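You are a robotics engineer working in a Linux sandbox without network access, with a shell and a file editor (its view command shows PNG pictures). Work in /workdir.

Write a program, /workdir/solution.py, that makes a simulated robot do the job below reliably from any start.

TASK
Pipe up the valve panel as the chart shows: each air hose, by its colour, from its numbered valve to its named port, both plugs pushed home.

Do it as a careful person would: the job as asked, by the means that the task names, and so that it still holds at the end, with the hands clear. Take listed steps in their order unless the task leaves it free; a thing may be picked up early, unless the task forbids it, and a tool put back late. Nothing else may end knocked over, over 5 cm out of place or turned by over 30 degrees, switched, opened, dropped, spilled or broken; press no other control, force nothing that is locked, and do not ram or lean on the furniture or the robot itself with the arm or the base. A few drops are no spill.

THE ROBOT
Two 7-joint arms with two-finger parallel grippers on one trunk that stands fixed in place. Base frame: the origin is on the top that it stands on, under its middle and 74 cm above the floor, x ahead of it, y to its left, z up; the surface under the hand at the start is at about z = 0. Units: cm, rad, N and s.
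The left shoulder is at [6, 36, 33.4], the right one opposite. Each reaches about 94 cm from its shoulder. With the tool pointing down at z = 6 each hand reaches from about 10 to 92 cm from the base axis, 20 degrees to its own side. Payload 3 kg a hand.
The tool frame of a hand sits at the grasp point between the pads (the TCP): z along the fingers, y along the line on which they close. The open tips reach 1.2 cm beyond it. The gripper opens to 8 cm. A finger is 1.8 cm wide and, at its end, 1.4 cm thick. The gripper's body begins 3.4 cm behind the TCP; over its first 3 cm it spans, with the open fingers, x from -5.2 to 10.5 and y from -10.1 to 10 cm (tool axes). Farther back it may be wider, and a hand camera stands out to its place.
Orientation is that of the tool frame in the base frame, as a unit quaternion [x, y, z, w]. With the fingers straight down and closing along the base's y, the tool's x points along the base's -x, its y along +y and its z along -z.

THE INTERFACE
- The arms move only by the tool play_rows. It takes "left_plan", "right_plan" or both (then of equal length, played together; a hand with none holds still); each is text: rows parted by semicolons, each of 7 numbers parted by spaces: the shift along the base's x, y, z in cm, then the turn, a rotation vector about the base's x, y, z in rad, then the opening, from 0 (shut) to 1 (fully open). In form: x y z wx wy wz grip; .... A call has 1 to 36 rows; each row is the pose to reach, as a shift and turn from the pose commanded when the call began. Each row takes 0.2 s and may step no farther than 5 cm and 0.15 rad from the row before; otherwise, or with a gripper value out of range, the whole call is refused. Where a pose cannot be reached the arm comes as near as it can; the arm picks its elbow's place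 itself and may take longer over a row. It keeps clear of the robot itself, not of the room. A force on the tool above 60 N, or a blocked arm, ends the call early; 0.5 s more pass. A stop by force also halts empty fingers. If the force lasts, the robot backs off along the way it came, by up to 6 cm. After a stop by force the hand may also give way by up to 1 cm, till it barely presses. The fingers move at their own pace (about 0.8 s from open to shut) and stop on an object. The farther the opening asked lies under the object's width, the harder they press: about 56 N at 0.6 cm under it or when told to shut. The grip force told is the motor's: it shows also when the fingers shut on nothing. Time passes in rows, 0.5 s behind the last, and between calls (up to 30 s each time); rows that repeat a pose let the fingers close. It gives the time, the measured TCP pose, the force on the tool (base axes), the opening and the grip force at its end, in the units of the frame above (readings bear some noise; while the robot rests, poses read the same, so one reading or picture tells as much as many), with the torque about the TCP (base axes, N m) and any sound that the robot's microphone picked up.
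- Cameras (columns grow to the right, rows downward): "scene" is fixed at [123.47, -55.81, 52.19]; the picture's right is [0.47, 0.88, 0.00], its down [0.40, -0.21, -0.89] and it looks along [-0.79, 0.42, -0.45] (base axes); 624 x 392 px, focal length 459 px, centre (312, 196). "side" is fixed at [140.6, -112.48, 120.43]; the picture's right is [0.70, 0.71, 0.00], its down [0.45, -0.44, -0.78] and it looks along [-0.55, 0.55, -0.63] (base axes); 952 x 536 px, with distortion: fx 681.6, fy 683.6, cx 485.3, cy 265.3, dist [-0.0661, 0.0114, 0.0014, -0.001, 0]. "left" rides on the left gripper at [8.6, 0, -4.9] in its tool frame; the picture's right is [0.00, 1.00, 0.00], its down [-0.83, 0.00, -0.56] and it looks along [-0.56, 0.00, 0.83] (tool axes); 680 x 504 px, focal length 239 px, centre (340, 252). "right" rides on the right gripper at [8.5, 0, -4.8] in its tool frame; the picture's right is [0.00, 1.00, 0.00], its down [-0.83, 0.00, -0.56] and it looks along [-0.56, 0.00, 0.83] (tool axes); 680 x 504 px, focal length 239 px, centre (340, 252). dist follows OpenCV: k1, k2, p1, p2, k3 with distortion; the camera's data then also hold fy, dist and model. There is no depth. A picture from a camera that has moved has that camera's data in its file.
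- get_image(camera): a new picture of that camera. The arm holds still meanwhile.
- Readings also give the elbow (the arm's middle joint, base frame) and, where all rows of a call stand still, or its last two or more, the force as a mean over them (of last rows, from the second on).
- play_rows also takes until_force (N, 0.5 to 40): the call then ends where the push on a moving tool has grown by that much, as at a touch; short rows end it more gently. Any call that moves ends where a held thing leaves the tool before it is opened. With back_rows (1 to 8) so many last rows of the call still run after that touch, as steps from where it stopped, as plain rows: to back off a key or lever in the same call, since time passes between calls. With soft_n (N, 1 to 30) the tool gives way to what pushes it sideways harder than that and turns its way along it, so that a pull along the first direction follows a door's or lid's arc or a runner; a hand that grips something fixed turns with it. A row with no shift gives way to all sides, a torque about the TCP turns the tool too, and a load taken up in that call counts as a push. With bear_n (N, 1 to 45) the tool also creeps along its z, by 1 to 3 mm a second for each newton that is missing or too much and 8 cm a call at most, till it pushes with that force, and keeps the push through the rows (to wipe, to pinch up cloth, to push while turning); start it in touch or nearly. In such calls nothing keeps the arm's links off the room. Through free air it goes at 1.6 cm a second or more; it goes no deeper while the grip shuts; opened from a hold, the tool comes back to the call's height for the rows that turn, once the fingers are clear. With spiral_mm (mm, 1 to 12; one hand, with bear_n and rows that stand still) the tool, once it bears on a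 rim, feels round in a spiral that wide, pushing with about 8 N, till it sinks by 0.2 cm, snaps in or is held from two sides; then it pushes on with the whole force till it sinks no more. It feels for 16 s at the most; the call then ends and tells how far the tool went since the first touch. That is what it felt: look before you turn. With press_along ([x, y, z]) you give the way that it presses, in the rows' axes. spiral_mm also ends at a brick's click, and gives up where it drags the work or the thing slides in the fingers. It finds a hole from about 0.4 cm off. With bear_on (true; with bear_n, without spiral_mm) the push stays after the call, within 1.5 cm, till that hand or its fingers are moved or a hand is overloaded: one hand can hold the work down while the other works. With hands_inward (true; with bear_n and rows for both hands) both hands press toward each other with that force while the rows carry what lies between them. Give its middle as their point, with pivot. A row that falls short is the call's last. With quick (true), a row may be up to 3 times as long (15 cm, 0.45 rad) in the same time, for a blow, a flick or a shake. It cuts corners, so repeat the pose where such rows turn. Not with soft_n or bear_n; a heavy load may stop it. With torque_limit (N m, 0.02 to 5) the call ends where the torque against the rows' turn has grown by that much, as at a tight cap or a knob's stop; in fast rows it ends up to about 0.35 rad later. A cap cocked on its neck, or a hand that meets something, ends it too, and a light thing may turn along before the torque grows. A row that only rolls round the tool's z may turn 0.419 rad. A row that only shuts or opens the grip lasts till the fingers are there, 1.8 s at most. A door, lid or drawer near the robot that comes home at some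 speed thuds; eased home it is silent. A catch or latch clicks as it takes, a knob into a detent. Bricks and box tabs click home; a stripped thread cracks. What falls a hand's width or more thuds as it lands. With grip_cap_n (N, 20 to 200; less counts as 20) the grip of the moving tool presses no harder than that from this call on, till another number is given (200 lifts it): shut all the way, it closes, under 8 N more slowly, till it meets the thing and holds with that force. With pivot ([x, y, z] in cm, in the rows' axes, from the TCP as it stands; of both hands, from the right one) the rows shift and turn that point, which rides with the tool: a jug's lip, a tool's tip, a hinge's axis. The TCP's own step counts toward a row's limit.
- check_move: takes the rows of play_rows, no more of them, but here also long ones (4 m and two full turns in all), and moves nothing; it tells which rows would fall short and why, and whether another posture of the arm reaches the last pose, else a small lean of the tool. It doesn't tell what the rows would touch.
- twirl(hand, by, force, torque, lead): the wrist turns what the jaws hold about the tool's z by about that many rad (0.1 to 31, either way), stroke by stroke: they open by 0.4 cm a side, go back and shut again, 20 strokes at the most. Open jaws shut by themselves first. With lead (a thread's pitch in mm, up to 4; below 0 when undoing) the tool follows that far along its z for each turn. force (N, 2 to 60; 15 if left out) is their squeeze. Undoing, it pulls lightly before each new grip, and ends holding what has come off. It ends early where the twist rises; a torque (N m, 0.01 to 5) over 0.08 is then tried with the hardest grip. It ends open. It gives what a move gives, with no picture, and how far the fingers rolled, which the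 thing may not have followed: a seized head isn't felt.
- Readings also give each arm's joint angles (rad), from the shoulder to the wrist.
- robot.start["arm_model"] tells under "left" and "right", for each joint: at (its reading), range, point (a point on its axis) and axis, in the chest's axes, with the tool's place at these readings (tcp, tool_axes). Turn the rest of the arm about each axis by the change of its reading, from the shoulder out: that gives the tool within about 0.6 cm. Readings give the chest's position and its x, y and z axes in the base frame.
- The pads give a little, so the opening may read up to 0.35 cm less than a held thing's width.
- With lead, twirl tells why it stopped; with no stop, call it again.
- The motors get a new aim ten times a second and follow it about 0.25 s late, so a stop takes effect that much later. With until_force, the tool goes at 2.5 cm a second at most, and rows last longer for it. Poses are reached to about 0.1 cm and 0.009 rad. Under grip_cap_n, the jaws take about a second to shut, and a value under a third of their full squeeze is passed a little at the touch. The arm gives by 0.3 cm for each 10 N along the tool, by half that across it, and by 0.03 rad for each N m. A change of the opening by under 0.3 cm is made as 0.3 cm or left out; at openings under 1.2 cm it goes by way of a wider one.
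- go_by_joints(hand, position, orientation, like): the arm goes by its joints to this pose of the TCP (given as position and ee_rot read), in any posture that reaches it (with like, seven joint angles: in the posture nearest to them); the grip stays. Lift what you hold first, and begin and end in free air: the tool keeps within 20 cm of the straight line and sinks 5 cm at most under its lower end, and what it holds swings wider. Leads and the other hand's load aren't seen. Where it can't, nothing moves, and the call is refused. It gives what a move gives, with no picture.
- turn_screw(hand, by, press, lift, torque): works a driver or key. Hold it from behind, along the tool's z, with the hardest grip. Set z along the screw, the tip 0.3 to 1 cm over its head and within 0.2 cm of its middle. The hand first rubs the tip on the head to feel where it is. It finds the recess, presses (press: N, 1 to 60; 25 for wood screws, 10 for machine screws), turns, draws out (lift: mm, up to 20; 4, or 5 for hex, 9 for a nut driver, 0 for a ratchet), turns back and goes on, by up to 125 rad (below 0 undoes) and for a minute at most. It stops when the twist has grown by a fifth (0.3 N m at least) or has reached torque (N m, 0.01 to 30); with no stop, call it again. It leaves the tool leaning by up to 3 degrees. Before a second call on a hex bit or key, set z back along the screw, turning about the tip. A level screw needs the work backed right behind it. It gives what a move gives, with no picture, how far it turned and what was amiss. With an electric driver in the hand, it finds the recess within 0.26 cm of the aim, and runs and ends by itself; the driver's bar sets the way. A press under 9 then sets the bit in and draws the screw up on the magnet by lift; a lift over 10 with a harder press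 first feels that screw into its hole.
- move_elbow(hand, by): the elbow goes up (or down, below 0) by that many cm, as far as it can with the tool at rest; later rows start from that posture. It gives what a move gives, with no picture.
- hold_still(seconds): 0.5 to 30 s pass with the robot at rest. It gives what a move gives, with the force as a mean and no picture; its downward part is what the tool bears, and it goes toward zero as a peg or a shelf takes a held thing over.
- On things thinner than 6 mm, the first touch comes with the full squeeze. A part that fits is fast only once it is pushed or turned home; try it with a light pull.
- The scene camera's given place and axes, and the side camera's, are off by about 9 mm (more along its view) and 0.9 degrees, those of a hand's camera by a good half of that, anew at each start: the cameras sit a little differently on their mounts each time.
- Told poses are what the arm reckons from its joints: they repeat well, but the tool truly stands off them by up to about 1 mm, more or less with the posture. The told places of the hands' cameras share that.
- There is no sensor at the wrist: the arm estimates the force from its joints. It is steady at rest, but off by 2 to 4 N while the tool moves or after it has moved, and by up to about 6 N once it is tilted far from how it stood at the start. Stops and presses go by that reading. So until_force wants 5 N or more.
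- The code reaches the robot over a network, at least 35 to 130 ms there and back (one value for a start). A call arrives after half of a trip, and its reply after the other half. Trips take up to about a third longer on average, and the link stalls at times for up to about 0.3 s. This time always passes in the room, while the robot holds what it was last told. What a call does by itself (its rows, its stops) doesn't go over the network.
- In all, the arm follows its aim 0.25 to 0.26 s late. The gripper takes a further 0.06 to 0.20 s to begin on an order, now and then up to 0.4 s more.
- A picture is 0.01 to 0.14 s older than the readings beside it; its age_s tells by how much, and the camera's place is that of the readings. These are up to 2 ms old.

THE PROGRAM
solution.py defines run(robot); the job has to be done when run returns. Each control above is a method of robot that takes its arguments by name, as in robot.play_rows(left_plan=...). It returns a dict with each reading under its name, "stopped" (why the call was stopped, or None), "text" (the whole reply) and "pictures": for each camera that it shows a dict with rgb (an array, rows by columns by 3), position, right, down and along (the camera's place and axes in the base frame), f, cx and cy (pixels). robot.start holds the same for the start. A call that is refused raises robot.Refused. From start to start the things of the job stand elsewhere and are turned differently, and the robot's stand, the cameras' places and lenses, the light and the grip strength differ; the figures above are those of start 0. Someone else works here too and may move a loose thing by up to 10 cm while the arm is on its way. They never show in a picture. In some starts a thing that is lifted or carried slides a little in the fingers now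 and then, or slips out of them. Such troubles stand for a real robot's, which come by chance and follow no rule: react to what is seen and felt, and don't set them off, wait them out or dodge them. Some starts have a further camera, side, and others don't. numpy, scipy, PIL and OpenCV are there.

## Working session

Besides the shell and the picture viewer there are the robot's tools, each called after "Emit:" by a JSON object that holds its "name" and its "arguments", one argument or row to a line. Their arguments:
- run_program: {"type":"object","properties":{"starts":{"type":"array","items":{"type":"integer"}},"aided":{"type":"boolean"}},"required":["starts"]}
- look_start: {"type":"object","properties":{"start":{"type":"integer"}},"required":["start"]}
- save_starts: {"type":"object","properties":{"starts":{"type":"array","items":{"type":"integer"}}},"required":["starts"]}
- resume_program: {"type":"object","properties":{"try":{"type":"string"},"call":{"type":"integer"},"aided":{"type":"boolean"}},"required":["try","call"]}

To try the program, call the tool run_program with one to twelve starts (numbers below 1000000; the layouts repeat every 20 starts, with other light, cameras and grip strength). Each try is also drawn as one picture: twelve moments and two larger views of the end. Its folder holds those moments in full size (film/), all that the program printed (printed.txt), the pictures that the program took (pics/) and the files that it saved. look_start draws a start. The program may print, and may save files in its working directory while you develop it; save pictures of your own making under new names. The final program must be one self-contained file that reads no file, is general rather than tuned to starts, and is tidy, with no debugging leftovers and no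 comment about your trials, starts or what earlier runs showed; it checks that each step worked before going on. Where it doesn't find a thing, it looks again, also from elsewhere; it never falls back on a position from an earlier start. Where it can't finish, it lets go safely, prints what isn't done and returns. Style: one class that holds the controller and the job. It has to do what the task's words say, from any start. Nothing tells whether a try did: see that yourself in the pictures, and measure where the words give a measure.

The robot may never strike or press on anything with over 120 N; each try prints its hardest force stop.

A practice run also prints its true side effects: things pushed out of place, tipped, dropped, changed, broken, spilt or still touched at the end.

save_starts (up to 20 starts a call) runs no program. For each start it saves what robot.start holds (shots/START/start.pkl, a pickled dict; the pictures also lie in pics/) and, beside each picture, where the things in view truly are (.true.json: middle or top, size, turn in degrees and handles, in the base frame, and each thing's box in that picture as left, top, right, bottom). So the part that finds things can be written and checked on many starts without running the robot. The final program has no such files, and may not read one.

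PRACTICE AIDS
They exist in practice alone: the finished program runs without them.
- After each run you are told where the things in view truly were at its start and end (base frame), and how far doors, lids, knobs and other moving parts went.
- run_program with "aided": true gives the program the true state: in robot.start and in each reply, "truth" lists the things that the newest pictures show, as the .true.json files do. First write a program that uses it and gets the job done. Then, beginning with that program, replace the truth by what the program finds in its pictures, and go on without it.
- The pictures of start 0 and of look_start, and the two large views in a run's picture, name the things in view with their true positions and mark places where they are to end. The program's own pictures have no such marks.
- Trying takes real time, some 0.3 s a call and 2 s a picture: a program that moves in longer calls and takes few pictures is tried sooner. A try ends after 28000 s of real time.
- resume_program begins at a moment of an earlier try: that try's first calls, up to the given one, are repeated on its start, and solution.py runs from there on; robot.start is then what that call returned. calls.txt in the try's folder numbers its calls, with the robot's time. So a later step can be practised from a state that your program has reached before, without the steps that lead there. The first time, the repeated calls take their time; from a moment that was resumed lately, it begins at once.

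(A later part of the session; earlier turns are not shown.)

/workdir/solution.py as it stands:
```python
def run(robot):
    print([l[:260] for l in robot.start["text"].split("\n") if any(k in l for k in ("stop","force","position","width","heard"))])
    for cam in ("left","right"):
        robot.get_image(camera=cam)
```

```bash
cd /workdir && wc -l src/*.py && cat final.py build.sh
```

```text
   70 src/0_head.py
   91 src/a_geom.py
  128 src/b_panel.py
  249 src/c_hoses.py
   67 src/c_tchart.py
  223 src/d_arm.py
  748 src/e_job.py
 1576 total
import glob,re
s=''.join(open(f).read() for f in sorted(glob.glob('/workdir/src/*.py')))
s=re.sub(r'^ *self\.note\(.*\n','',s,flags=re.M)
s=s.replace('''
    def note(self, *args, **more):
        pass
''','').replace(', picture=picture)',')')
s=re.sub(r'\n{4,}','\n\n\n',s).rstrip()+'\n'
compile(s,'s','exec'); open('/workdir/solution.py','w').write(s)
for k,l in enumerate(s.split('\n')):
    if len(l)>110: print(k+1,len(l),l.strip()[:60])
for n in set(re.findall(r'def (\w+)',s)+re.findall(r'^([A-Z_]+) =',s,re.M)):
    if len(re.findall(r'\b%s\b'%n,s))<2: print('unused',n)
#!/bin/bash
# build.sh [dev file]: concatenates src into solution.py, with a dev tail if given
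cd /workdir; cat src/*.py > solution.py
if [ -n "$1" ]; then cat dev/log.py "$1" >> solution.py; fi
python3 -c "compile(open('solution.py').read(),'s','exec')"
```

```bash
cd /workdir && cat src/0_head.py src/a_geom.py src/b_panel.py
```

```text
"""Pipes up the valve panel as its chart shows.

The hand cameras find the panel, measure its sockets and read the chart. Then, round by round, the
robot traces the hoses on the table and takes one loose plug to its socket, where it pushes till the
plug snaps in. A plug that is out of reach or hemmed in is laid free first. At the end it pushes every
plug once more and looks along the sockets.

Lengths are in cm, angles in rad and forces in N. A pose is a place with the tool's axes.
"""
from collections import defaultdict
from contextlib import suppress
from itertools import islice, product
from types import SimpleNamespace as Bag

import cv2
import numpy as np
from scipy.ndimage import map_coordinates
from scipy.optimize import least_squares, linear_sum_assignment
from scipy.spatial.transform import Rotation

UP = np.array([0.0, 0.0, 1.0])

# The robot.
HANDS = ("left", "right")
OTHER = {"left": "right", "right": "left"}
PARKED = np.array([-1.1, -0.6, 0, 2.1, 0, 1.4, -0.8])
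RAISE = np.array([0, -0.5, 0, -0.3, 0, 0, 0])
STILL = np.zeros((5, 6))
JOINT_ROOM = 0.08
FINGER = 1.4
OPEN = 8.0
NARROW = 2.3
LIGHT_GRIP = 20
FULL_GRIP = 200
CAMERA_PLACE = np.array([8.7, 0.0, -4.9])
CAMERA_AXES = np.array([[0, -0.827, -0.562], [1, 0, 0], [0, -0.562, 0.827]])
EXACT_MOUNTS = dict.fromkeys(HANDS, np.zeros(6))

# The make of the panel. Its place, pitch and height are measured at every start.
ROWS = 7
PITCH = 4.2
FIRST_PORT = 34.2
SOCKET_HEIGHT = 4.0
VALVE_TOP = 9.9
PORT_TOP = 8.2

# The make of the hoses, between and about the middles of their plugs.
HOSE_LENGTH = 63
PLUG_RADIUS = 0.72
PLUG_TIP = 2.2
STEM = 1.5

# How a plug is held: the TCP's place behind its middle; the fingers' lean, the camera ahead of the
# plug or behind it, and the hand's roll about the plug at the socket.
GRIP_BACK = 1.0
PLUG_GRIPS = [(lean, ahead, roll) for roll in (0, 0.22, -0.22)
              for lean, ahead in ((0.32, True), (0.5, True), (0.38, False), (0.22, False), (0.7, True))]

# How a plug is worked home: the push (N), and how far its nose is turned up and aside.
PUSHES = ((20, 0.02, 0), (28, 0.03, 0), (35, 0.03, 0), (35, 0.12, 0), (35, -0.05, 0), (35, 0.2, 0),
          (39, 0.04, 0.05), (39, 0.04, -0.05), (44, 0, 0), (44, 0.1, 0), (44, -0.1, 0))

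# Where the hands stand to look for the panel: ahead, and to either side.
SEARCH_SPOTS = ((54, 20), (62, 38), (40, 30))

# Where the camera stands to look over the table: along the panel, out from it, up.
SURVEY_SPOTS = ((30, 20, 42), (30, 25, 50), (14, 16, 40), (46, 16, 40))
ROUNDS = 120


# ---------------------------------------------------------------- geometry and pictures


def unit(v):
    v = np.asarray(v, float)
    return v / np.linalg.norm(v, axis=-1, keepdims=True)


def level(angle):
    """The horizontal unit vector with this bearing."""
    return np.array([np.cos(angle), np.sin(angle), 0.0])


def bearing(v):
    return float(np.arctan2(v[1], v[0]))


def turn(vector):
    return Rotation.from_rotvec(vector).as_matrix()


def turn_between(start, end):
    return Rotation.from_matrix(end @ np.swapaxes(start, -1, -2)).as_rotvec()


def tool_axes(heading, lean, camera_ahead=True):
    """The tool's axes with the fingers leaning from straight down toward a heading."""
    z = np.sin(lean) * level(heading) - np.cos(lean) * UP
    x = (np.cos(lean) * level(heading) + np.sin(lean) * UP) * (1 if camera_ahead else -1)
    return np.column_stack([x, np.cross(z, x), z])


def make_view(picture, camera):
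    """A picture with its camera; pixel centres lie at whole numbers."""
    axes = np.column_stack([picture["right"], picture["down"], picture["along"]])
    return Bag(camera=camera, rgb=np.ascontiguousarray(picture["rgb"]),
               place=np.array(picture["position"], float),
               axes=Rotation.from_matrix(axes).as_matrix(),
               focal=picture["f"], centre=np.array([picture["cx"], picture["cy"]]) - 0.5)


def remount(view, error):
    """The view with its camera shifted and turned by a mounting error."""
    return Bag(**{**vars(view), "place": view.place + view.axes @ error[:3],
                  "axes": view.axes @ turn(error[3:])})


def project(view, points):
    """Pixels of points in space; those behind the camera land far outside."""
    local = (np.asarray(points) - view.place) @ view.axes
    ray = local[..., :2] / np.maximum(local[..., 2:], 1e-3)
    return np.clip(view.centre + view.focal * ray, -9999, 9999)


def in_frame(view, pixels, margin=2):
    """Which pixels lie in the part of a hand's picture that the fingers leave free."""
    size = np.array([view.rgb.shape[1], view.centre[1] + 0.33 * view.focal])
    return ((pixels >= margin) & (pixels <= size - 1 - margin)).all(-1)


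def find_pads(views):
    """The pixels that the open fingers' black pads take up in all these views of one hand."""
    dark = np.max([view.rgb for view in views], axis=(0, 3)) < 100
    below = (np.arange(len(dark)) - views[0].centre[1]) / views[0].focal
    return (cv2.erode(np.uint8(dark), disc(2)) > 0) & (abs(below - 0.46) < 0.2)[:, None]


def sample(image, pixels):
    """The image's values at a two-dimensional array of pixels."""
    return cv2.remap(image, pixels.astype(np.float32), None, cv2.INTER_LINEAR,
                     borderMode=cv2.BORDER_REPLICATE)


def lattice(origin, across, down, columns, rows):
    """The points of a plane, laid out like a picture."""
    return origin + columns[None, :, None] * across + rows[:, None, None] * down


def span(low, high, step):
    return low + step * np.arange(round((high - low) / step) + 1)


def ramp(value, zero, one):
    return np.clip((value - zero) / (one - zero), 0, 1).astype(np.float32)


def disc(radius):
    size = 2 * int(round(radius)) + 1
    return cv2.getStructuringElement(cv2.MORPH_ELLIPSE, (size, size))


# ---------------------------------------------------------------- the panel
# Panel coordinates run from the first valve's socket: along the row, into the panel, up.


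def make_panel(fit):
    """The panel from its first socket's place, its yaw, its pitch and the first port's offset."""
    along, inward = level(fit[3]), level(fit[3] + np.pi / 2)
    offsets = np.r_[np.arange(ROWS) * fit[4], fit[5] + np.arange(ROWS) * fit[4]]
    return Bag(fit=fit, origin=fit[:3], along=along, inward=inward, heading=bearing(inward),
               axes=np.column_stack([along, inward, UP]), length=offsets[-1], pitch=fit[4],
               sockets=fit[:3] + offsets[:, None] * along, table=fit[2] - SOCKET_HEIGHT,
               seated=set())


def displaced(panel, along, depth):
    return make_panel(panel.fit + np.r_[panel.axes @ [along, depth, 0], 0, 0, 0])


def on_table(panel, along, out, height=0.0):
    """The point so far along the panel, out from its face and above the table."""
    return panel.origin + panel.axes @ [along, -out, height - SOCKET_HEIGHT]


def above(panel, place, height):
    """The point straight over or under a place at this height above the table."""
    return np.r_[place[:2], panel.table + height]


def guess_panel(views):
    """A rough panel from overhead views, by its row of white valves with black coils; or None."""
    xs, ys = span(-10, 115, 0.5), span(-80, 80, 0.5)
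    tops = []
    for view in views:
        pixels = project(view, lattice(VALVE_TOP * UP, level(0), level(np.pi / 2), xs, ys))
        grey = sample(view.rgb, pixels).mean(-1) / np.median(view.rgb)
        tops.append(np.float32(in_frame(view, pixels) * np.clip(grey - 1, -0.6, 0.4)))
    x, y = np.meshgrid(span(-17, 17, 0.5), span(-17, 17, 0.5))
    best, found = 0.2, None
    for yaw in np.radians(np.arange(0, 360, 1.5)):
        along, depth = x * np.cos(yaw) + y * np.sin(yaw), y * np.cos(yaw) - x * np.sin(yaw)
        comb = np.cos(2 * np.pi * along / PITCH) * (abs(along) < PITCH * ROWS / 2)
        valves, coils = ramp(abs(depth - 2.7), 2.5, 2.0), ramp(abs(depth - 6.5), 1.8, 1.3)
        kernel = comb * (valves - coils) + 0.4 * np.maximum(comb, 0) * (valves - 1.45 * coils)
        score = np.max([cv2.filter2D(top, -1, 2 * kernel / abs(kernel).sum()) for top in tops], 0)
        if score.max() > best:
            best, (row, column) = score.max(), np.unravel_index(score.argmax(), score.shape)
            first = np.array([xs[column], ys[row], SOCKET_HEIGHT]) - 3 * PITCH * level(yaw)
            found = make_panel(np.r_[first, yaw, PITCH, FIRST_PORT])
    return found


def ring_pattern():
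    """An empty socket from the front: a dark bore in a blue collar in a steel ring."""
    radius = np.hypot(*np.meshgrid(span(-1.35, 1.35, 0.05), span(-1.35, 1.35, 0.05)))
    pattern = np.zeros(radius.shape + (3,)) + (30, 35, 42)
    for edge, colour in ((1.1, (160, 160, 165)), (0.8, (20, 80, 160)), (0.36, (15, 15, 15))):
        pattern += ramp(radius, edge + 0.025, edge - 0.025)[..., None] * (colour - pattern)
    return cv2.GaussianBlur(pattern.astype(np.float32), (0, 0), 1.4)


RING_PATTERN = ring_pattern()


def in_sight(view, panel, points):
    """Which points of the panel's face a view takes in, not too much from the side."""
    return in_frame(view, project(view, points), 12) & (unit(points - view.place) @ panel.inward > 0.3)


def find_rings(view, panel):
    """The pixels of the empty sockets that show, even if the panel stands a little nearer or farther."""
    return max((rings_on_face(view, displaced(panel, 0, depth)) for depth in (0, -2.5, 2.5)), key=len)


def rings_on_face(view, panel):
    points = lattice(panel.origin, panel.along, UP, span(-9, 69, 0.05), span(-6.5, 6.5, 0.05))
    face = sample(view.rgb, project(view, points)).astype(np.float32)
    score = cv2.matchTemplate(face, RING_PATTERN, cv2.TM_CCOEFF_NORMED)
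    peaks = (score > 0.78) & (score == cv2.dilate(score, np.ones((41, 41))))
    rings, half = np.empty((0, 3)), len(RING_PATTERN) // 2
    for row, column in np.argwhere(peaks[1:-1, 1:-1]) + 1:
        aside, up = (0.05 * (after - before) / (4 * peak - 2 * before - 2 * after) for before, peak, after
                     in (score[row, column - 1:column + 2], score[row - 1:row + 2, column]))
        rings = np.vstack([rings, points[row + half, column + half] + aside * panel.along + up * UP])
    return project(view, rings[in_sight(view, panel, rings)])


def number_rings(view, panel, pixels, within):
    """The sockets' numbers and the pixels of those rings that show within so far of a socket."""
    scale = np.linalg.norm(panel.sockets - view.place, axis=1) / view.focal
    apart = np.linalg.norm(pixels[:, None] - project(view, panel.sockets), axis=-1)
    numbers = apart.argmin(1)
    near = apart.min(1) * scale[numbers] < within
    return numbers[near], pixels[near]


def adjust(panel, mounts, sightings):
    """Fits the panel and the hand cameras' mounting errors to all sightings of sockets."""
    def misfits(values):
        sockets = make_panel(values[:6]).sockets
        errors = dict(zip(HANDS, values[6:].reshape(2, 6)))
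        parts = [(values[4:6] - [PITCH, FIRST_PORT]) * [0.5, 0.06],
                 values[6:] * np.tile([0.2, 0.2, 0.1, 15, 15, 15], 2)]
        for view, numbers, pixels in sightings:
            seen = project(remount(view, errors[view.camera]), sockets[numbers])
            distance = np.linalg.norm(sockets[numbers] - view.place, axis=1, keepdims=True)
            parts.append(((seen - pixels) * np.minimum(distance, 25) / view.focal).ravel())
        return np.concatenate(parts)

    start = np.r_[panel.fit, mounts["left"], mounts["right"]]
    values = least_squares(misfits, start, loss="soft_l1", f_scale=0.1, x_scale="jac", max_nfev=30).x
    return make_panel(values[:6]), dict(zip(HANDS, values[6:].reshape(2, 6)))


def fit_sockets(panel, mounts, views):
    """A panel and mounting errors near these, the sockets seen, and how many rings match no socket."""
    def sightings(within):
        return [(view, *number_rings(remount(view, mounts[view.camera]), panel, view.rings, within))
                for view in views]

    for within in (8, 3, 1):
        refined = adjust(panel, mounts, sightings(within))
        if abs(refined[0].sockets - panel.sockets).max() < PITCH:
            panel, mounts = refined
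    sockets = [number for _, numbers, _ in sightings(0.3) for number in numbers]
    return Bag(panel=panel, mounts=mounts, sockets=set(sockets),
               strays=sum(len(view.rings) for view in views) - len(sockets))
```

```bash
cd /workdir && sed -n 1,400p src/e_job.py
```

```text
# ---------------------------------------------------------------- the job


class PanelPiper:
    """Drives the robot and pipes up the panel."""

    def __init__(self, robot):
        self.robot, self.reply = robot, robot.start
        self.arms = {hand: make_arm(robot.start["arm_model"][hand], robot.start["chest position"])
                     for hand in HANDS}
        self.opening = dict.fromkeys(HANDS, OPEN)
        self.mounts = EXACT_MOUNTS
        self.frame = make_view(robot.start["pictures"]["left"], "left")
        self.socket_views, self.hands = [], []
        self.panel = self.chart = self.table = None
        self.ends, self.misses, self.setbacks = [], defaultdict(list), np.zeros(2 * ROWS)
        self.firm_push = PUSHES[0][0]
        self.random = np.random.default_rng(0)

    # ------------------------------------------------------------ readings and motion

    def pose(self, hand):
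        return (np.array(self.reply[f"{hand}_position"]),
                Rotation.from_quat(self.reply[f"{hand}_ee_rot"]).as_matrix())

    def posture(self, hand):
        return np.array(self.reply[f"{hand}_joint angles"])

    def force(self, hand):
        return np.array(self.reply[f"{hand}_contact_force"])

    def width(self, hand):
        return self.reply[f"{hand}_grip_width"]

    def play(self, hand, steps, **options):
        """Plays rows of shifts and turns at the hand's present opening."""
        plan = "; ".join(" ".join(f"{value:.4f}" for value in [*step, self.opening[hand] / OPEN])
                         for step in steps)
        self.reply = self.robot.play_rows(**{f"{hand}_plan": plan}, **options)

    def move(self, hand, poses, shift=3.0, **options):
        """Takes the tool along straight legs; tells whether it got there without a stop."""
        steps = between([self.pose(hand), *poses], shift)
        while steps:
            (place, tool), rows, steps = self.pose(hand), steps[:36], steps[36:]
            self.play(hand, [np.r_[aim - place, turn_between(tool, axes)] for aim, axes in rows], **options)
            (place, tool), (aim, axes) = self.pose(hand), rows[-1]
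            shortfall = np.linalg.norm(np.r_[aim - place, 10 * turn_between(tool, axes)])
            if self.reply["stopped"] or shortfall > 1.5:
                return False
        return True

    def clearance(self, hand, postures, beside=None, floor=0.0):
        """The least gap of each posture to the room, the table, the other arm and itself."""
        other = self.arms[OTHER[hand]]
        links, balls, tcp = arm_shape(self.arms[hand], postures)
        their_links, their_balls, _ = arm_shape(other, PARKED if beside is None else beside)
        middles = np.concatenate([links[:, 4:], balls], 1)
        radii = np.r_[LINK_RADII[4:] + 1, HAND_BALLS[:, 3]]
        if floor:
            middles, radii = np.concatenate([middles, tcp[:, None]], 1), np.r_[radii, 4]
        gaps = np.min([room_distance(self.panel, middles),
                       middles[..., 2] - self.panel.table - floor,
                       rod_distance(middles, other.shoulder * [1, 1, 0], other.shoulder, 12),
                       balls_distance(middles, their_links, LINK_RADII + 2),
                       balls_distance(middles, their_balls[:, ::6], 7)], axis=0) - radii
        own = balls_distance(middles[:, 7:], links[:, :5], LINK_RADII[:5] + 1) - radii[7:]
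        return np.minimum(gaps.min(1), own.min(1))

    def travel(self, hand, goal):
        """Takes an empty hand through free air to a posture; tells whether it got there."""
        arm, start, beside = self.arms[hand], self.posture(hand), self.posture(OTHER[hand])
        ends = np.minimum(self.clearance(hand, [start, goal], beside, 4.0), 3.0) - 0.3
        parts = np.linspace(0, 1, 41)
        wanted = np.interp(parts, [0, 0.08, 0.3, 0.7, 0.92, 1], np.repeat([ends[0], 2.7, ends[1]], 2))
        for spread in np.linspace(0, 1.1, 400):
            via = (start + goal) / 2 + spread * (self.random.normal(size=7) * 0.7 + RAISE)
            via = np.clip(via, arm.low + 0.2, arm.high - 0.2)
            path = np.vstack([np.linspace(start, via, 21), np.linspace(via, goal, 21)[1:]])
            if joint_room(arm, via) > 0 and (self.clearance(hand, path, beside, 4.0) > wanted).all():
                break
        else:
            return False
        last = 0
        for k in range(1, len(path)):
            if k == 40 or k == 20 and spread or abs(path[k + 1] - path[last])[:6].max() > 0.9:
                if abs(self.posture(hand) - path[last]).max() > 0.6 \
                        or not self.swing(hand, path[last + 1:k + 1]):
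                    return False
                last = k
        return True

    def swing(self, hand, path):
        """Follows postures by the joints as far as the robot agrees to, and the rest by rows."""
        points, _, tools = chain(self.arms[hand], path)
        poses, done = list(zip(points[:, 7], tools)), 0
        for k in range(len(path) - 1, 0, -3):
            with suppress(self.robot.Refused):
                self.reply = self.robot.go_by_joints(
                    hand=hand, position=points[k, 7].tolist(), like=path[k].tolist(),
                    orientation=Rotation.from_matrix(tools[k]).as_quat().tolist())
                done = k + 1
                break
        return not (done and self.reply["stopped"]) and self.move(hand, poses[done:])

    def go(self, hand, goal):
        """Parks the other arm and travels; tells whether that worked."""
        self.hands.sort(key=lambda name: name != hand)
        for arm, posture, near in ((OTHER[hand], PARKED, 0.3), (hand, goal, 0.03)):
            if abs(self.posture(arm) - posture).max() > near \
                    and not any(self.travel(arm, posture) for _ in range(3)):
                return False
        return True

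    def plan(self, hand, poses, starts=None):
        """The best posture from which the tool can follow these poses, and its cost; or None."""
        arm = self.arms[hand]
        room, gap, effort = (JOINT_ROOM, 0.1, 3) if starts is None else (0.01, -0.3, 6)
        if min(hand_gap(self.panel, *pose) for pose in poses) < 0.1:
            return None
        postures = starts = postures_for(arm, *poses[0]) if starts is None else starts
        rooms = np.full(len(starts), 0.5)
        for place, tool in between(poses, 5.0, 0.25):
            if len(starts):
                postures, there = reach(arm, postures, place, tool, effort)
                rooms = np.minimum(rooms, joint_room(arm, postures))
                keep = there & (rooms > room) & (self.clearance(hand, postures) > gap)
                starts, postures, rooms = starts[keep], postures[keep], rooms[keep]
        if not len(starts) or not way_clear(self.panel, poses):
            return None
        costs = (0.15 * np.linalg.norm(starts - self.posture(hand), axis=1) + 0.25 / rooms
                 + 0.5 * (hand != self.hands[0]))
        return Bag(hand=hand, posture=starts[costs.argmin()], cost=costs.min())

    def can_follow(self, hand, poses):
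        """Whether the arm can follow these poses from the posture that it is in."""
        return self.plan(hand, [self.pose(hand), *poses], self.posture(hand)[None]) is not None

    def set_fingers(self, hand, opening, **options):
        """Opens or shuts the fingers and gives the width that they reach."""
        self.opening[hand] = opening
        self.play(hand, np.zeros((4, 6)), **options)
        return self.width(hand)

    def take_hold(self, hand, height):
        """Shuts fingers that stand this high over the table and gives their width.

        Off the table they may stand on another hose, which a hard squeeze would wedge under them.
        So there they grip lightly and rise a little first.
        """
        if height < 0.25:
            return self.set_fingers(hand, 0)
        self.set_fingers(hand, 0, grip_cap_n=LIGHT_GRIP)
        self.move(hand, [raised(self.pose(hand), 0.8)], 0.3)
        return self.set_fingers(hand, 0, grip_cap_n=FULL_GRIP)

    def touch_down(self, hand, pose):
        """Lowers the fingers to a pose or till they touch; gives their height over the table."""
        if not self.move(hand, [raised(pose, 2)], until_force=14):
            return np.inf
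        spare = pose[0][2] - fingers_drop(pose[1]) - self.panel.table
        self.move(hand, [raised(pose, -0.8 if spare < 0.3 else 0)], 0.15, until_force=7)
        place, tool = self.pose(hand)
        height = place[2] - fingers_drop(tool) - self.panel.table
        self.move(hand, [(np.r_[pose[0][:2], place[2] + (0.1 if height < 0.25 else -0.05)], pose[1])])
        return height

    def let_go(self, hand, opening=NARROW):
        """Opens the fingers, draws the hand up and shakes off a hose that came along."""
        if self.opening[hand] == 0:
            self.set_fingers(hand, max(self.width(hand) + 0.9, opening))
        place, tool = self.pose(hand)
        free = (self.draw_up(hand, place + 3 * UP - 1.5 * tool[:, 2])
                and self.draw_up(hand, above(self.panel, place - 6 * tool[:, 2], 14)))
        for height in span(15, 30, 3):
            side = self.snagged_side(hand)
            if free and not side:
                return
            self.note("snag", side, free, hand=hand, shot=True)
            self.slip_aside(hand, side)
            free = self.draw_up(hand, above(self.panel, self.pose(hand)[0], height))

    def draw_up(self, hand, place):
        """Rises to a place, or else straight up, and opens wide; tells whether nothing held it back."""
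        pose = self.pose(hand)
        aim = max((place, pose[1]), raised(pose, place[2] - pose[0][2]),
                  key=lambda aim: way_clear(self.panel, [pose, aim]))
        if not self.move(hand, [aim], until_force=14) and self.reply["stopped"]:
            return False
        if self.opening[hand] < OPEN and fingers_gap(self.panel, *self.pose(hand), OPEN) > 0.2:
            self.set_fingers(hand, OPEN)
        return True

    def slip_aside(self, hand, side):
        """Dips, turns and sidesteps the hand, so that a hose slides off the finger on that side."""
        place, tool = self.pose(hand)
        for height in span(4, 24, 0.5):
            step = 5 * side * tool[:, 1] + 7 * level(self.random.uniform(-np.pi, np.pi))
            aim = (above(self.panel, place + step, height), turn(self.random.uniform(-0.8, 0.8) * UP) @ tool)
            gap = min(fingers_gap(self.panel, *pose, self.width(hand))
                      for pose in between([(place, tool), aim]))
            if gap > 1 and self.can_follow(hand, [aim]):
                self.move(hand, [aim], until_force=14)
                return

    def snagged_side(self, hand):
        """The side (along the tool's y) of an open finger whose black pad a hose covers, or 0."""
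        if self.width(hand) < OPEN - 0.1:
            return 0
        pads = find_pads([view for view in self.socket_views if view.camera == hand])
        colours = self.snap(hand).rgb[pads]
        columns = np.nonzero(pads)[1][(colours.max(1) > 130) | (np.ptp(colours, axis=1) > 45)]
        return np.sign(columns.mean() - self.frame.centre[0]) if len(columns) > 60 else 0

    # ------------------------------------------------------------ looking

    def snap(self, hand):
        return make_view(self.robot.get_image(camera=hand)["pictures"][hand], hand)

    def vantage(self, hand, eye, tool):
        """The nearest free posture that puts the hand's camera at eye; or None."""
        postures = postures_for(self.arms[hand], eye - tool @ CAMERA_PLACE, tool)
        if len(postures):
            postures = postures[self.clearance(hand, postures, floor=4.0) > 1.5]
        return min(postures, key=lambda p: np.linalg.norm(p - self.posture(hand)), default=None)

    def view_from(self, eye, tool):
        """The view that a hand's camera would have from eye."""
        return Bag(**{**vars(self.frame), "place": eye, "axes": tool @ CAMERA_AXES})

    def look_at(self, points, eye):
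        """A view from eye that takes in these points, by whichever hand gets there; or None."""
        tools = [tool_axes(self.panel.heading + swing, lean) for lean in (0.36, 0, -0.4, 0.7)
                 for swing in (0, 0.3, -0.3, np.pi, np.pi + 0.3, np.pi - 0.3)]
        tools = [tool for tool in tools
                 if in_frame(self.frame, project(self.view_from(eye, tool), points), 12).all()]
        for hand in list(self.hands):
            postures = [self.vantage(hand, eye, tool) for tool in tools]
            nearest = min((p for p in postures if p is not None), default=None,
                          key=lambda p: np.linalg.norm(p - self.posture(hand)))
            if nearest is not None and self.go(hand, nearest):
                return remount(self.snap(hand), self.mounts[hand])
        return None

    def find_panel(self):
        """Finds the panel roughly from high above, then measures its sockets from near by."""
        for x, y in SEARCH_SPOTS:
            for hand in HANDS:
                place, tool = self.pose(hand)
                self.move(hand, [(np.r_[place[:2], 52], tool)], 4.0)
            spots = {"left": np.array([x, y, 56.0]), "right": np.array([x, -y, 56.0])}
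            for hand in sorted(HANDS, key=lambda h: self.pose(h)[0][1] / spots[h][1]):
                self.move(hand, [(spots[hand], tool_axes(np.pi, 0.33))], 4.0)
            rough = guess_panel([self.snap(hand) for hand in HANDS])
            if rough and self.calibrate(rough):
                return
        raise RuntimeError("the panel was not found")

    def calibrate(self, rough):
        """Fixes the panel and the hands' cameras; tells whether all sockets and rings agree with that."""
        self.panel, self.mounts, self.socket_views, self.hands, fit = rough, EXACT_MOUNTS, [], [], None
        for hand in HANDS:
            for count, view in enumerate(islice(self.tour_sockets(hand), 6), 1):
                self.socket_views.append(view)
                fit = self.best_fit(rough)
                self.panel, self.mounts = fit.panel, fit.mounts
                self.note("FIT", hand, len(view.rings), fit.strays, len(fit.sockets), fit.panel.fit, fit.mounts[hand])
                if count == 3:
                    self.hands.insert(0, hand)
        return self.hands and len(fit.sockets) == 2 * ROWS and fit.strays < len(self.socket_views)

    def tour_sockets(self, hand):
        """Takes a hand all round the sockets and yields the views that show some."""
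        stands = []
        for along, swing, lean in product((10, 22, 38, 50), np.arange(8) * np.pi / 4, (0.0, 0.65)):
            eye = on_table(self.panel, along, 15, 23)
            tool = tool_axes(self.panel.heading + swing, lean)
            count = in_sight(self.view_from(eye, tool), self.panel, self.panel.sockets).sum()
            if count >= 5:
                stands.append(Bag(eye=eye, tool=tool, worth=count, novelty=9.0))
        while stands:
            stand = stands.pop(np.argmax([s.worth * s.novelty for s in stands]))
            posture = self.vantage(hand, stand.eye, stand.tool)
            if posture is None or not self.go(hand, posture):
                continue
            view = self.snap(hand)
            if len(find_rings(view, self.panel)) >= 3:
                yield view
            for s in stands:
                s.novelty = min(s.novelty, np.linalg.norm(turn_between(s.tool, stand.tool))
                                + np.linalg.norm(s.eye - stand.eye) / 40)

    def best_fit(self, rough):
        """The fit that explains the most rings in all views of the sockets.

        Sockets look alike and may be miscounted, which leaves stray rings. Then the fit begins anew
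        from places round the rough panel.
        """
        for view in self.socket_views:
            view.rings = find_rings(remount(view, self.mounts[view.camera]), self.panel)
        best = fit_sockets(self.panel, self.mounts, self.socket_views)
        for along, depth in product((0, -2, 2, -4, 4), (0, -2.5, 2.5)):
            if best.strays:
                other = fit_sockets(displaced(rough, along, depth), EXACT_MOUNTS, self.socket_views)
                best = min(best, other, key=lambda fit: fit.strays)
        return best

    def study_chart(self):
        """Reads the chart and the ports' labels, if need be from elsewhere and with the other hand."""
        labels = np.array([label_plane(self.panel, socket) for socket in self.panel.sockets[ROWS:]])
        for along, out, up in ((0, 0, 0), (2, -1, -3), (-8, 3, 4), (8, 2, 2), (-16, 6, 9), (0, 10, 14)):
            sheet = self.look_at(chart_plane(self.panel)[::50, 80:-79:40],
                                 on_table(self.panel, 31 + along, 4 + out, 36 + up))
            ports = self.look_at(labels[:, ::23, ::41],
                                 on_table(self.panel, 44 + along, 15 + out, 22 + up))
            self.chart = sheet and ports and read_chart(sheet, ports, self.panel)
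            if self.chart:
                return
            self.hands.reverse()
        raise RuntimeError("the chart could not be read")

    def survey(self, spot):
        """Looks over the table from a spot and lists the hoses' loose ends."""
        along, out, height = spot
        corners = [on_table(self.panel, along + side * height, out + edge * height)
                   for side in (-1, 1) for edge in (-0.48, 0.45)]
        view = self.look_at(corners, on_table(self.panel, *spot))
        if view is None:
            return []
        self.table = map_table(view, self.panel, on_table(self.panel, 30, 22, 0.6), (130, 64), 0.15)
        return [end for colour in self.chart for end in self.loose_ends(colour)]

    def loose_ends(self, colour):
        """This hose's unplugged ends, each with its socket and the hose's line from it on."""
        wanted = [socket for socket in self.chart[colour] if socket not in self.panel.seated]
        line = find_hose(self.table, colour) if wanted else []
        if len(line) < 12:
            return []
        anchor = None
        if len(wanted) == 2:
            lines = sorted([line, line[::-1]], key=lambda way: way[0] @ self.panel.along)
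        else:
            anchor = self.panel.sockets[sum(self.chart[colour]) - wanted[0]] - 2 * self.panel.inward
            nearest = np.linalg.norm(line - anchor, axis=1).argmin()
            lines = [line if 2 * nearest > len(line) else line[::-1]]
        return [Bag(colour=colour, socket=socket, line=way, anchor=anchor,
                    plug=fit_plug(self.table, colour, way[0], bearing(way[0] - way[3])))
                for socket, way in zip(wanted, lines)]

    def close_look(self, hand, place, height):
        """A fine map of what lies at this height round a place."""
        view = remount(self.snap(hand), self.mounts[hand])
        middle = above(self.panel, place, height)
        return map_table(view, self.panel, middle, (26, 26), 0.08, self.table.palette)

    def locate(self, hand, plug):
        """The plug under the hovering hand, from two looks side by side; None if it isn't there."""
        self.opening[hand] = NARROW
        table = self.close_look(hand, plug.place, PLUG_RADIUS)
        plug = fit_plug(table, plug.colour, plug.place, plug.heading)
        self.note("close", plug.doubt, hemmed_in(table, plug), plug=plug, table=table)
        if plug.doubt > 0.3:
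            return None
        place, tool = self.pose(hand)
        for aside in sorted((place + 6 * tool[:, 1], place - 6 * tool[:, 1]),
                            key=lambda spot: -hand_gap(self.panel, spot, tool)):
            if self.can_follow(hand, [(aside, tool)]) and self.move(hand, [(aside, tool)]):
                table = self.close_look(hand, plug.place, PLUG_RADIUS)
                self.move(hand, [(place, tool)])
                again = fit_plug(table, plug.colour, plug.place, plug.heading)
                self.note("stereo", again.doubt, in_depth(plug, again).place[2] - plug.place[2], in_depth(plug, again).pitch, plug=in_depth(plug, again), table=table)
                return in_depth(plug, again)
        return plug

    # ------------------------------------------------------------ plugging in

    def plan_plugging(self, plug, socket):
        """The best arm, grip and posture to take this plug straight to its socket; or None."""
        best = None
        for (rank, grip), hand in product(enumerate(PLUG_GRIPS), self.hands):
            if best and best.cost < 0.5 * rank + 0.8:
                break
            plan = self.plan(hand, plug_route(self.panel, plug, socket, grip).poses)
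            if plan:
                plan.grip, plan.cost = grip, plan.cost + 0.5 * rank
                best = cheapest([best, plan])
        return best

    def plug_in(self, end, plan):
        """Goes to a plug, has a close look and takes it to its socket; tells whether it sits."""
        plug = end.plug
        for _ in range(2):
            plug = plan and self.go(plan.hand, plan.posture) and self.locate(plan.hand, plug)
            if not plug:
                break
            if self.can_follow(plan.hand, plug_route(self.panel, plug, end.socket, plan.grip).poses[1:]):
                seated = self.seat(plan.hand, plug, end.socket, plan.grip)
                self.let_go(plan.hand)
                return seated
            self.note("cannot follow", why=(plan.hand, plug_route(self.panel, plug, end.socket, plan.grip).poses[1:]))
```

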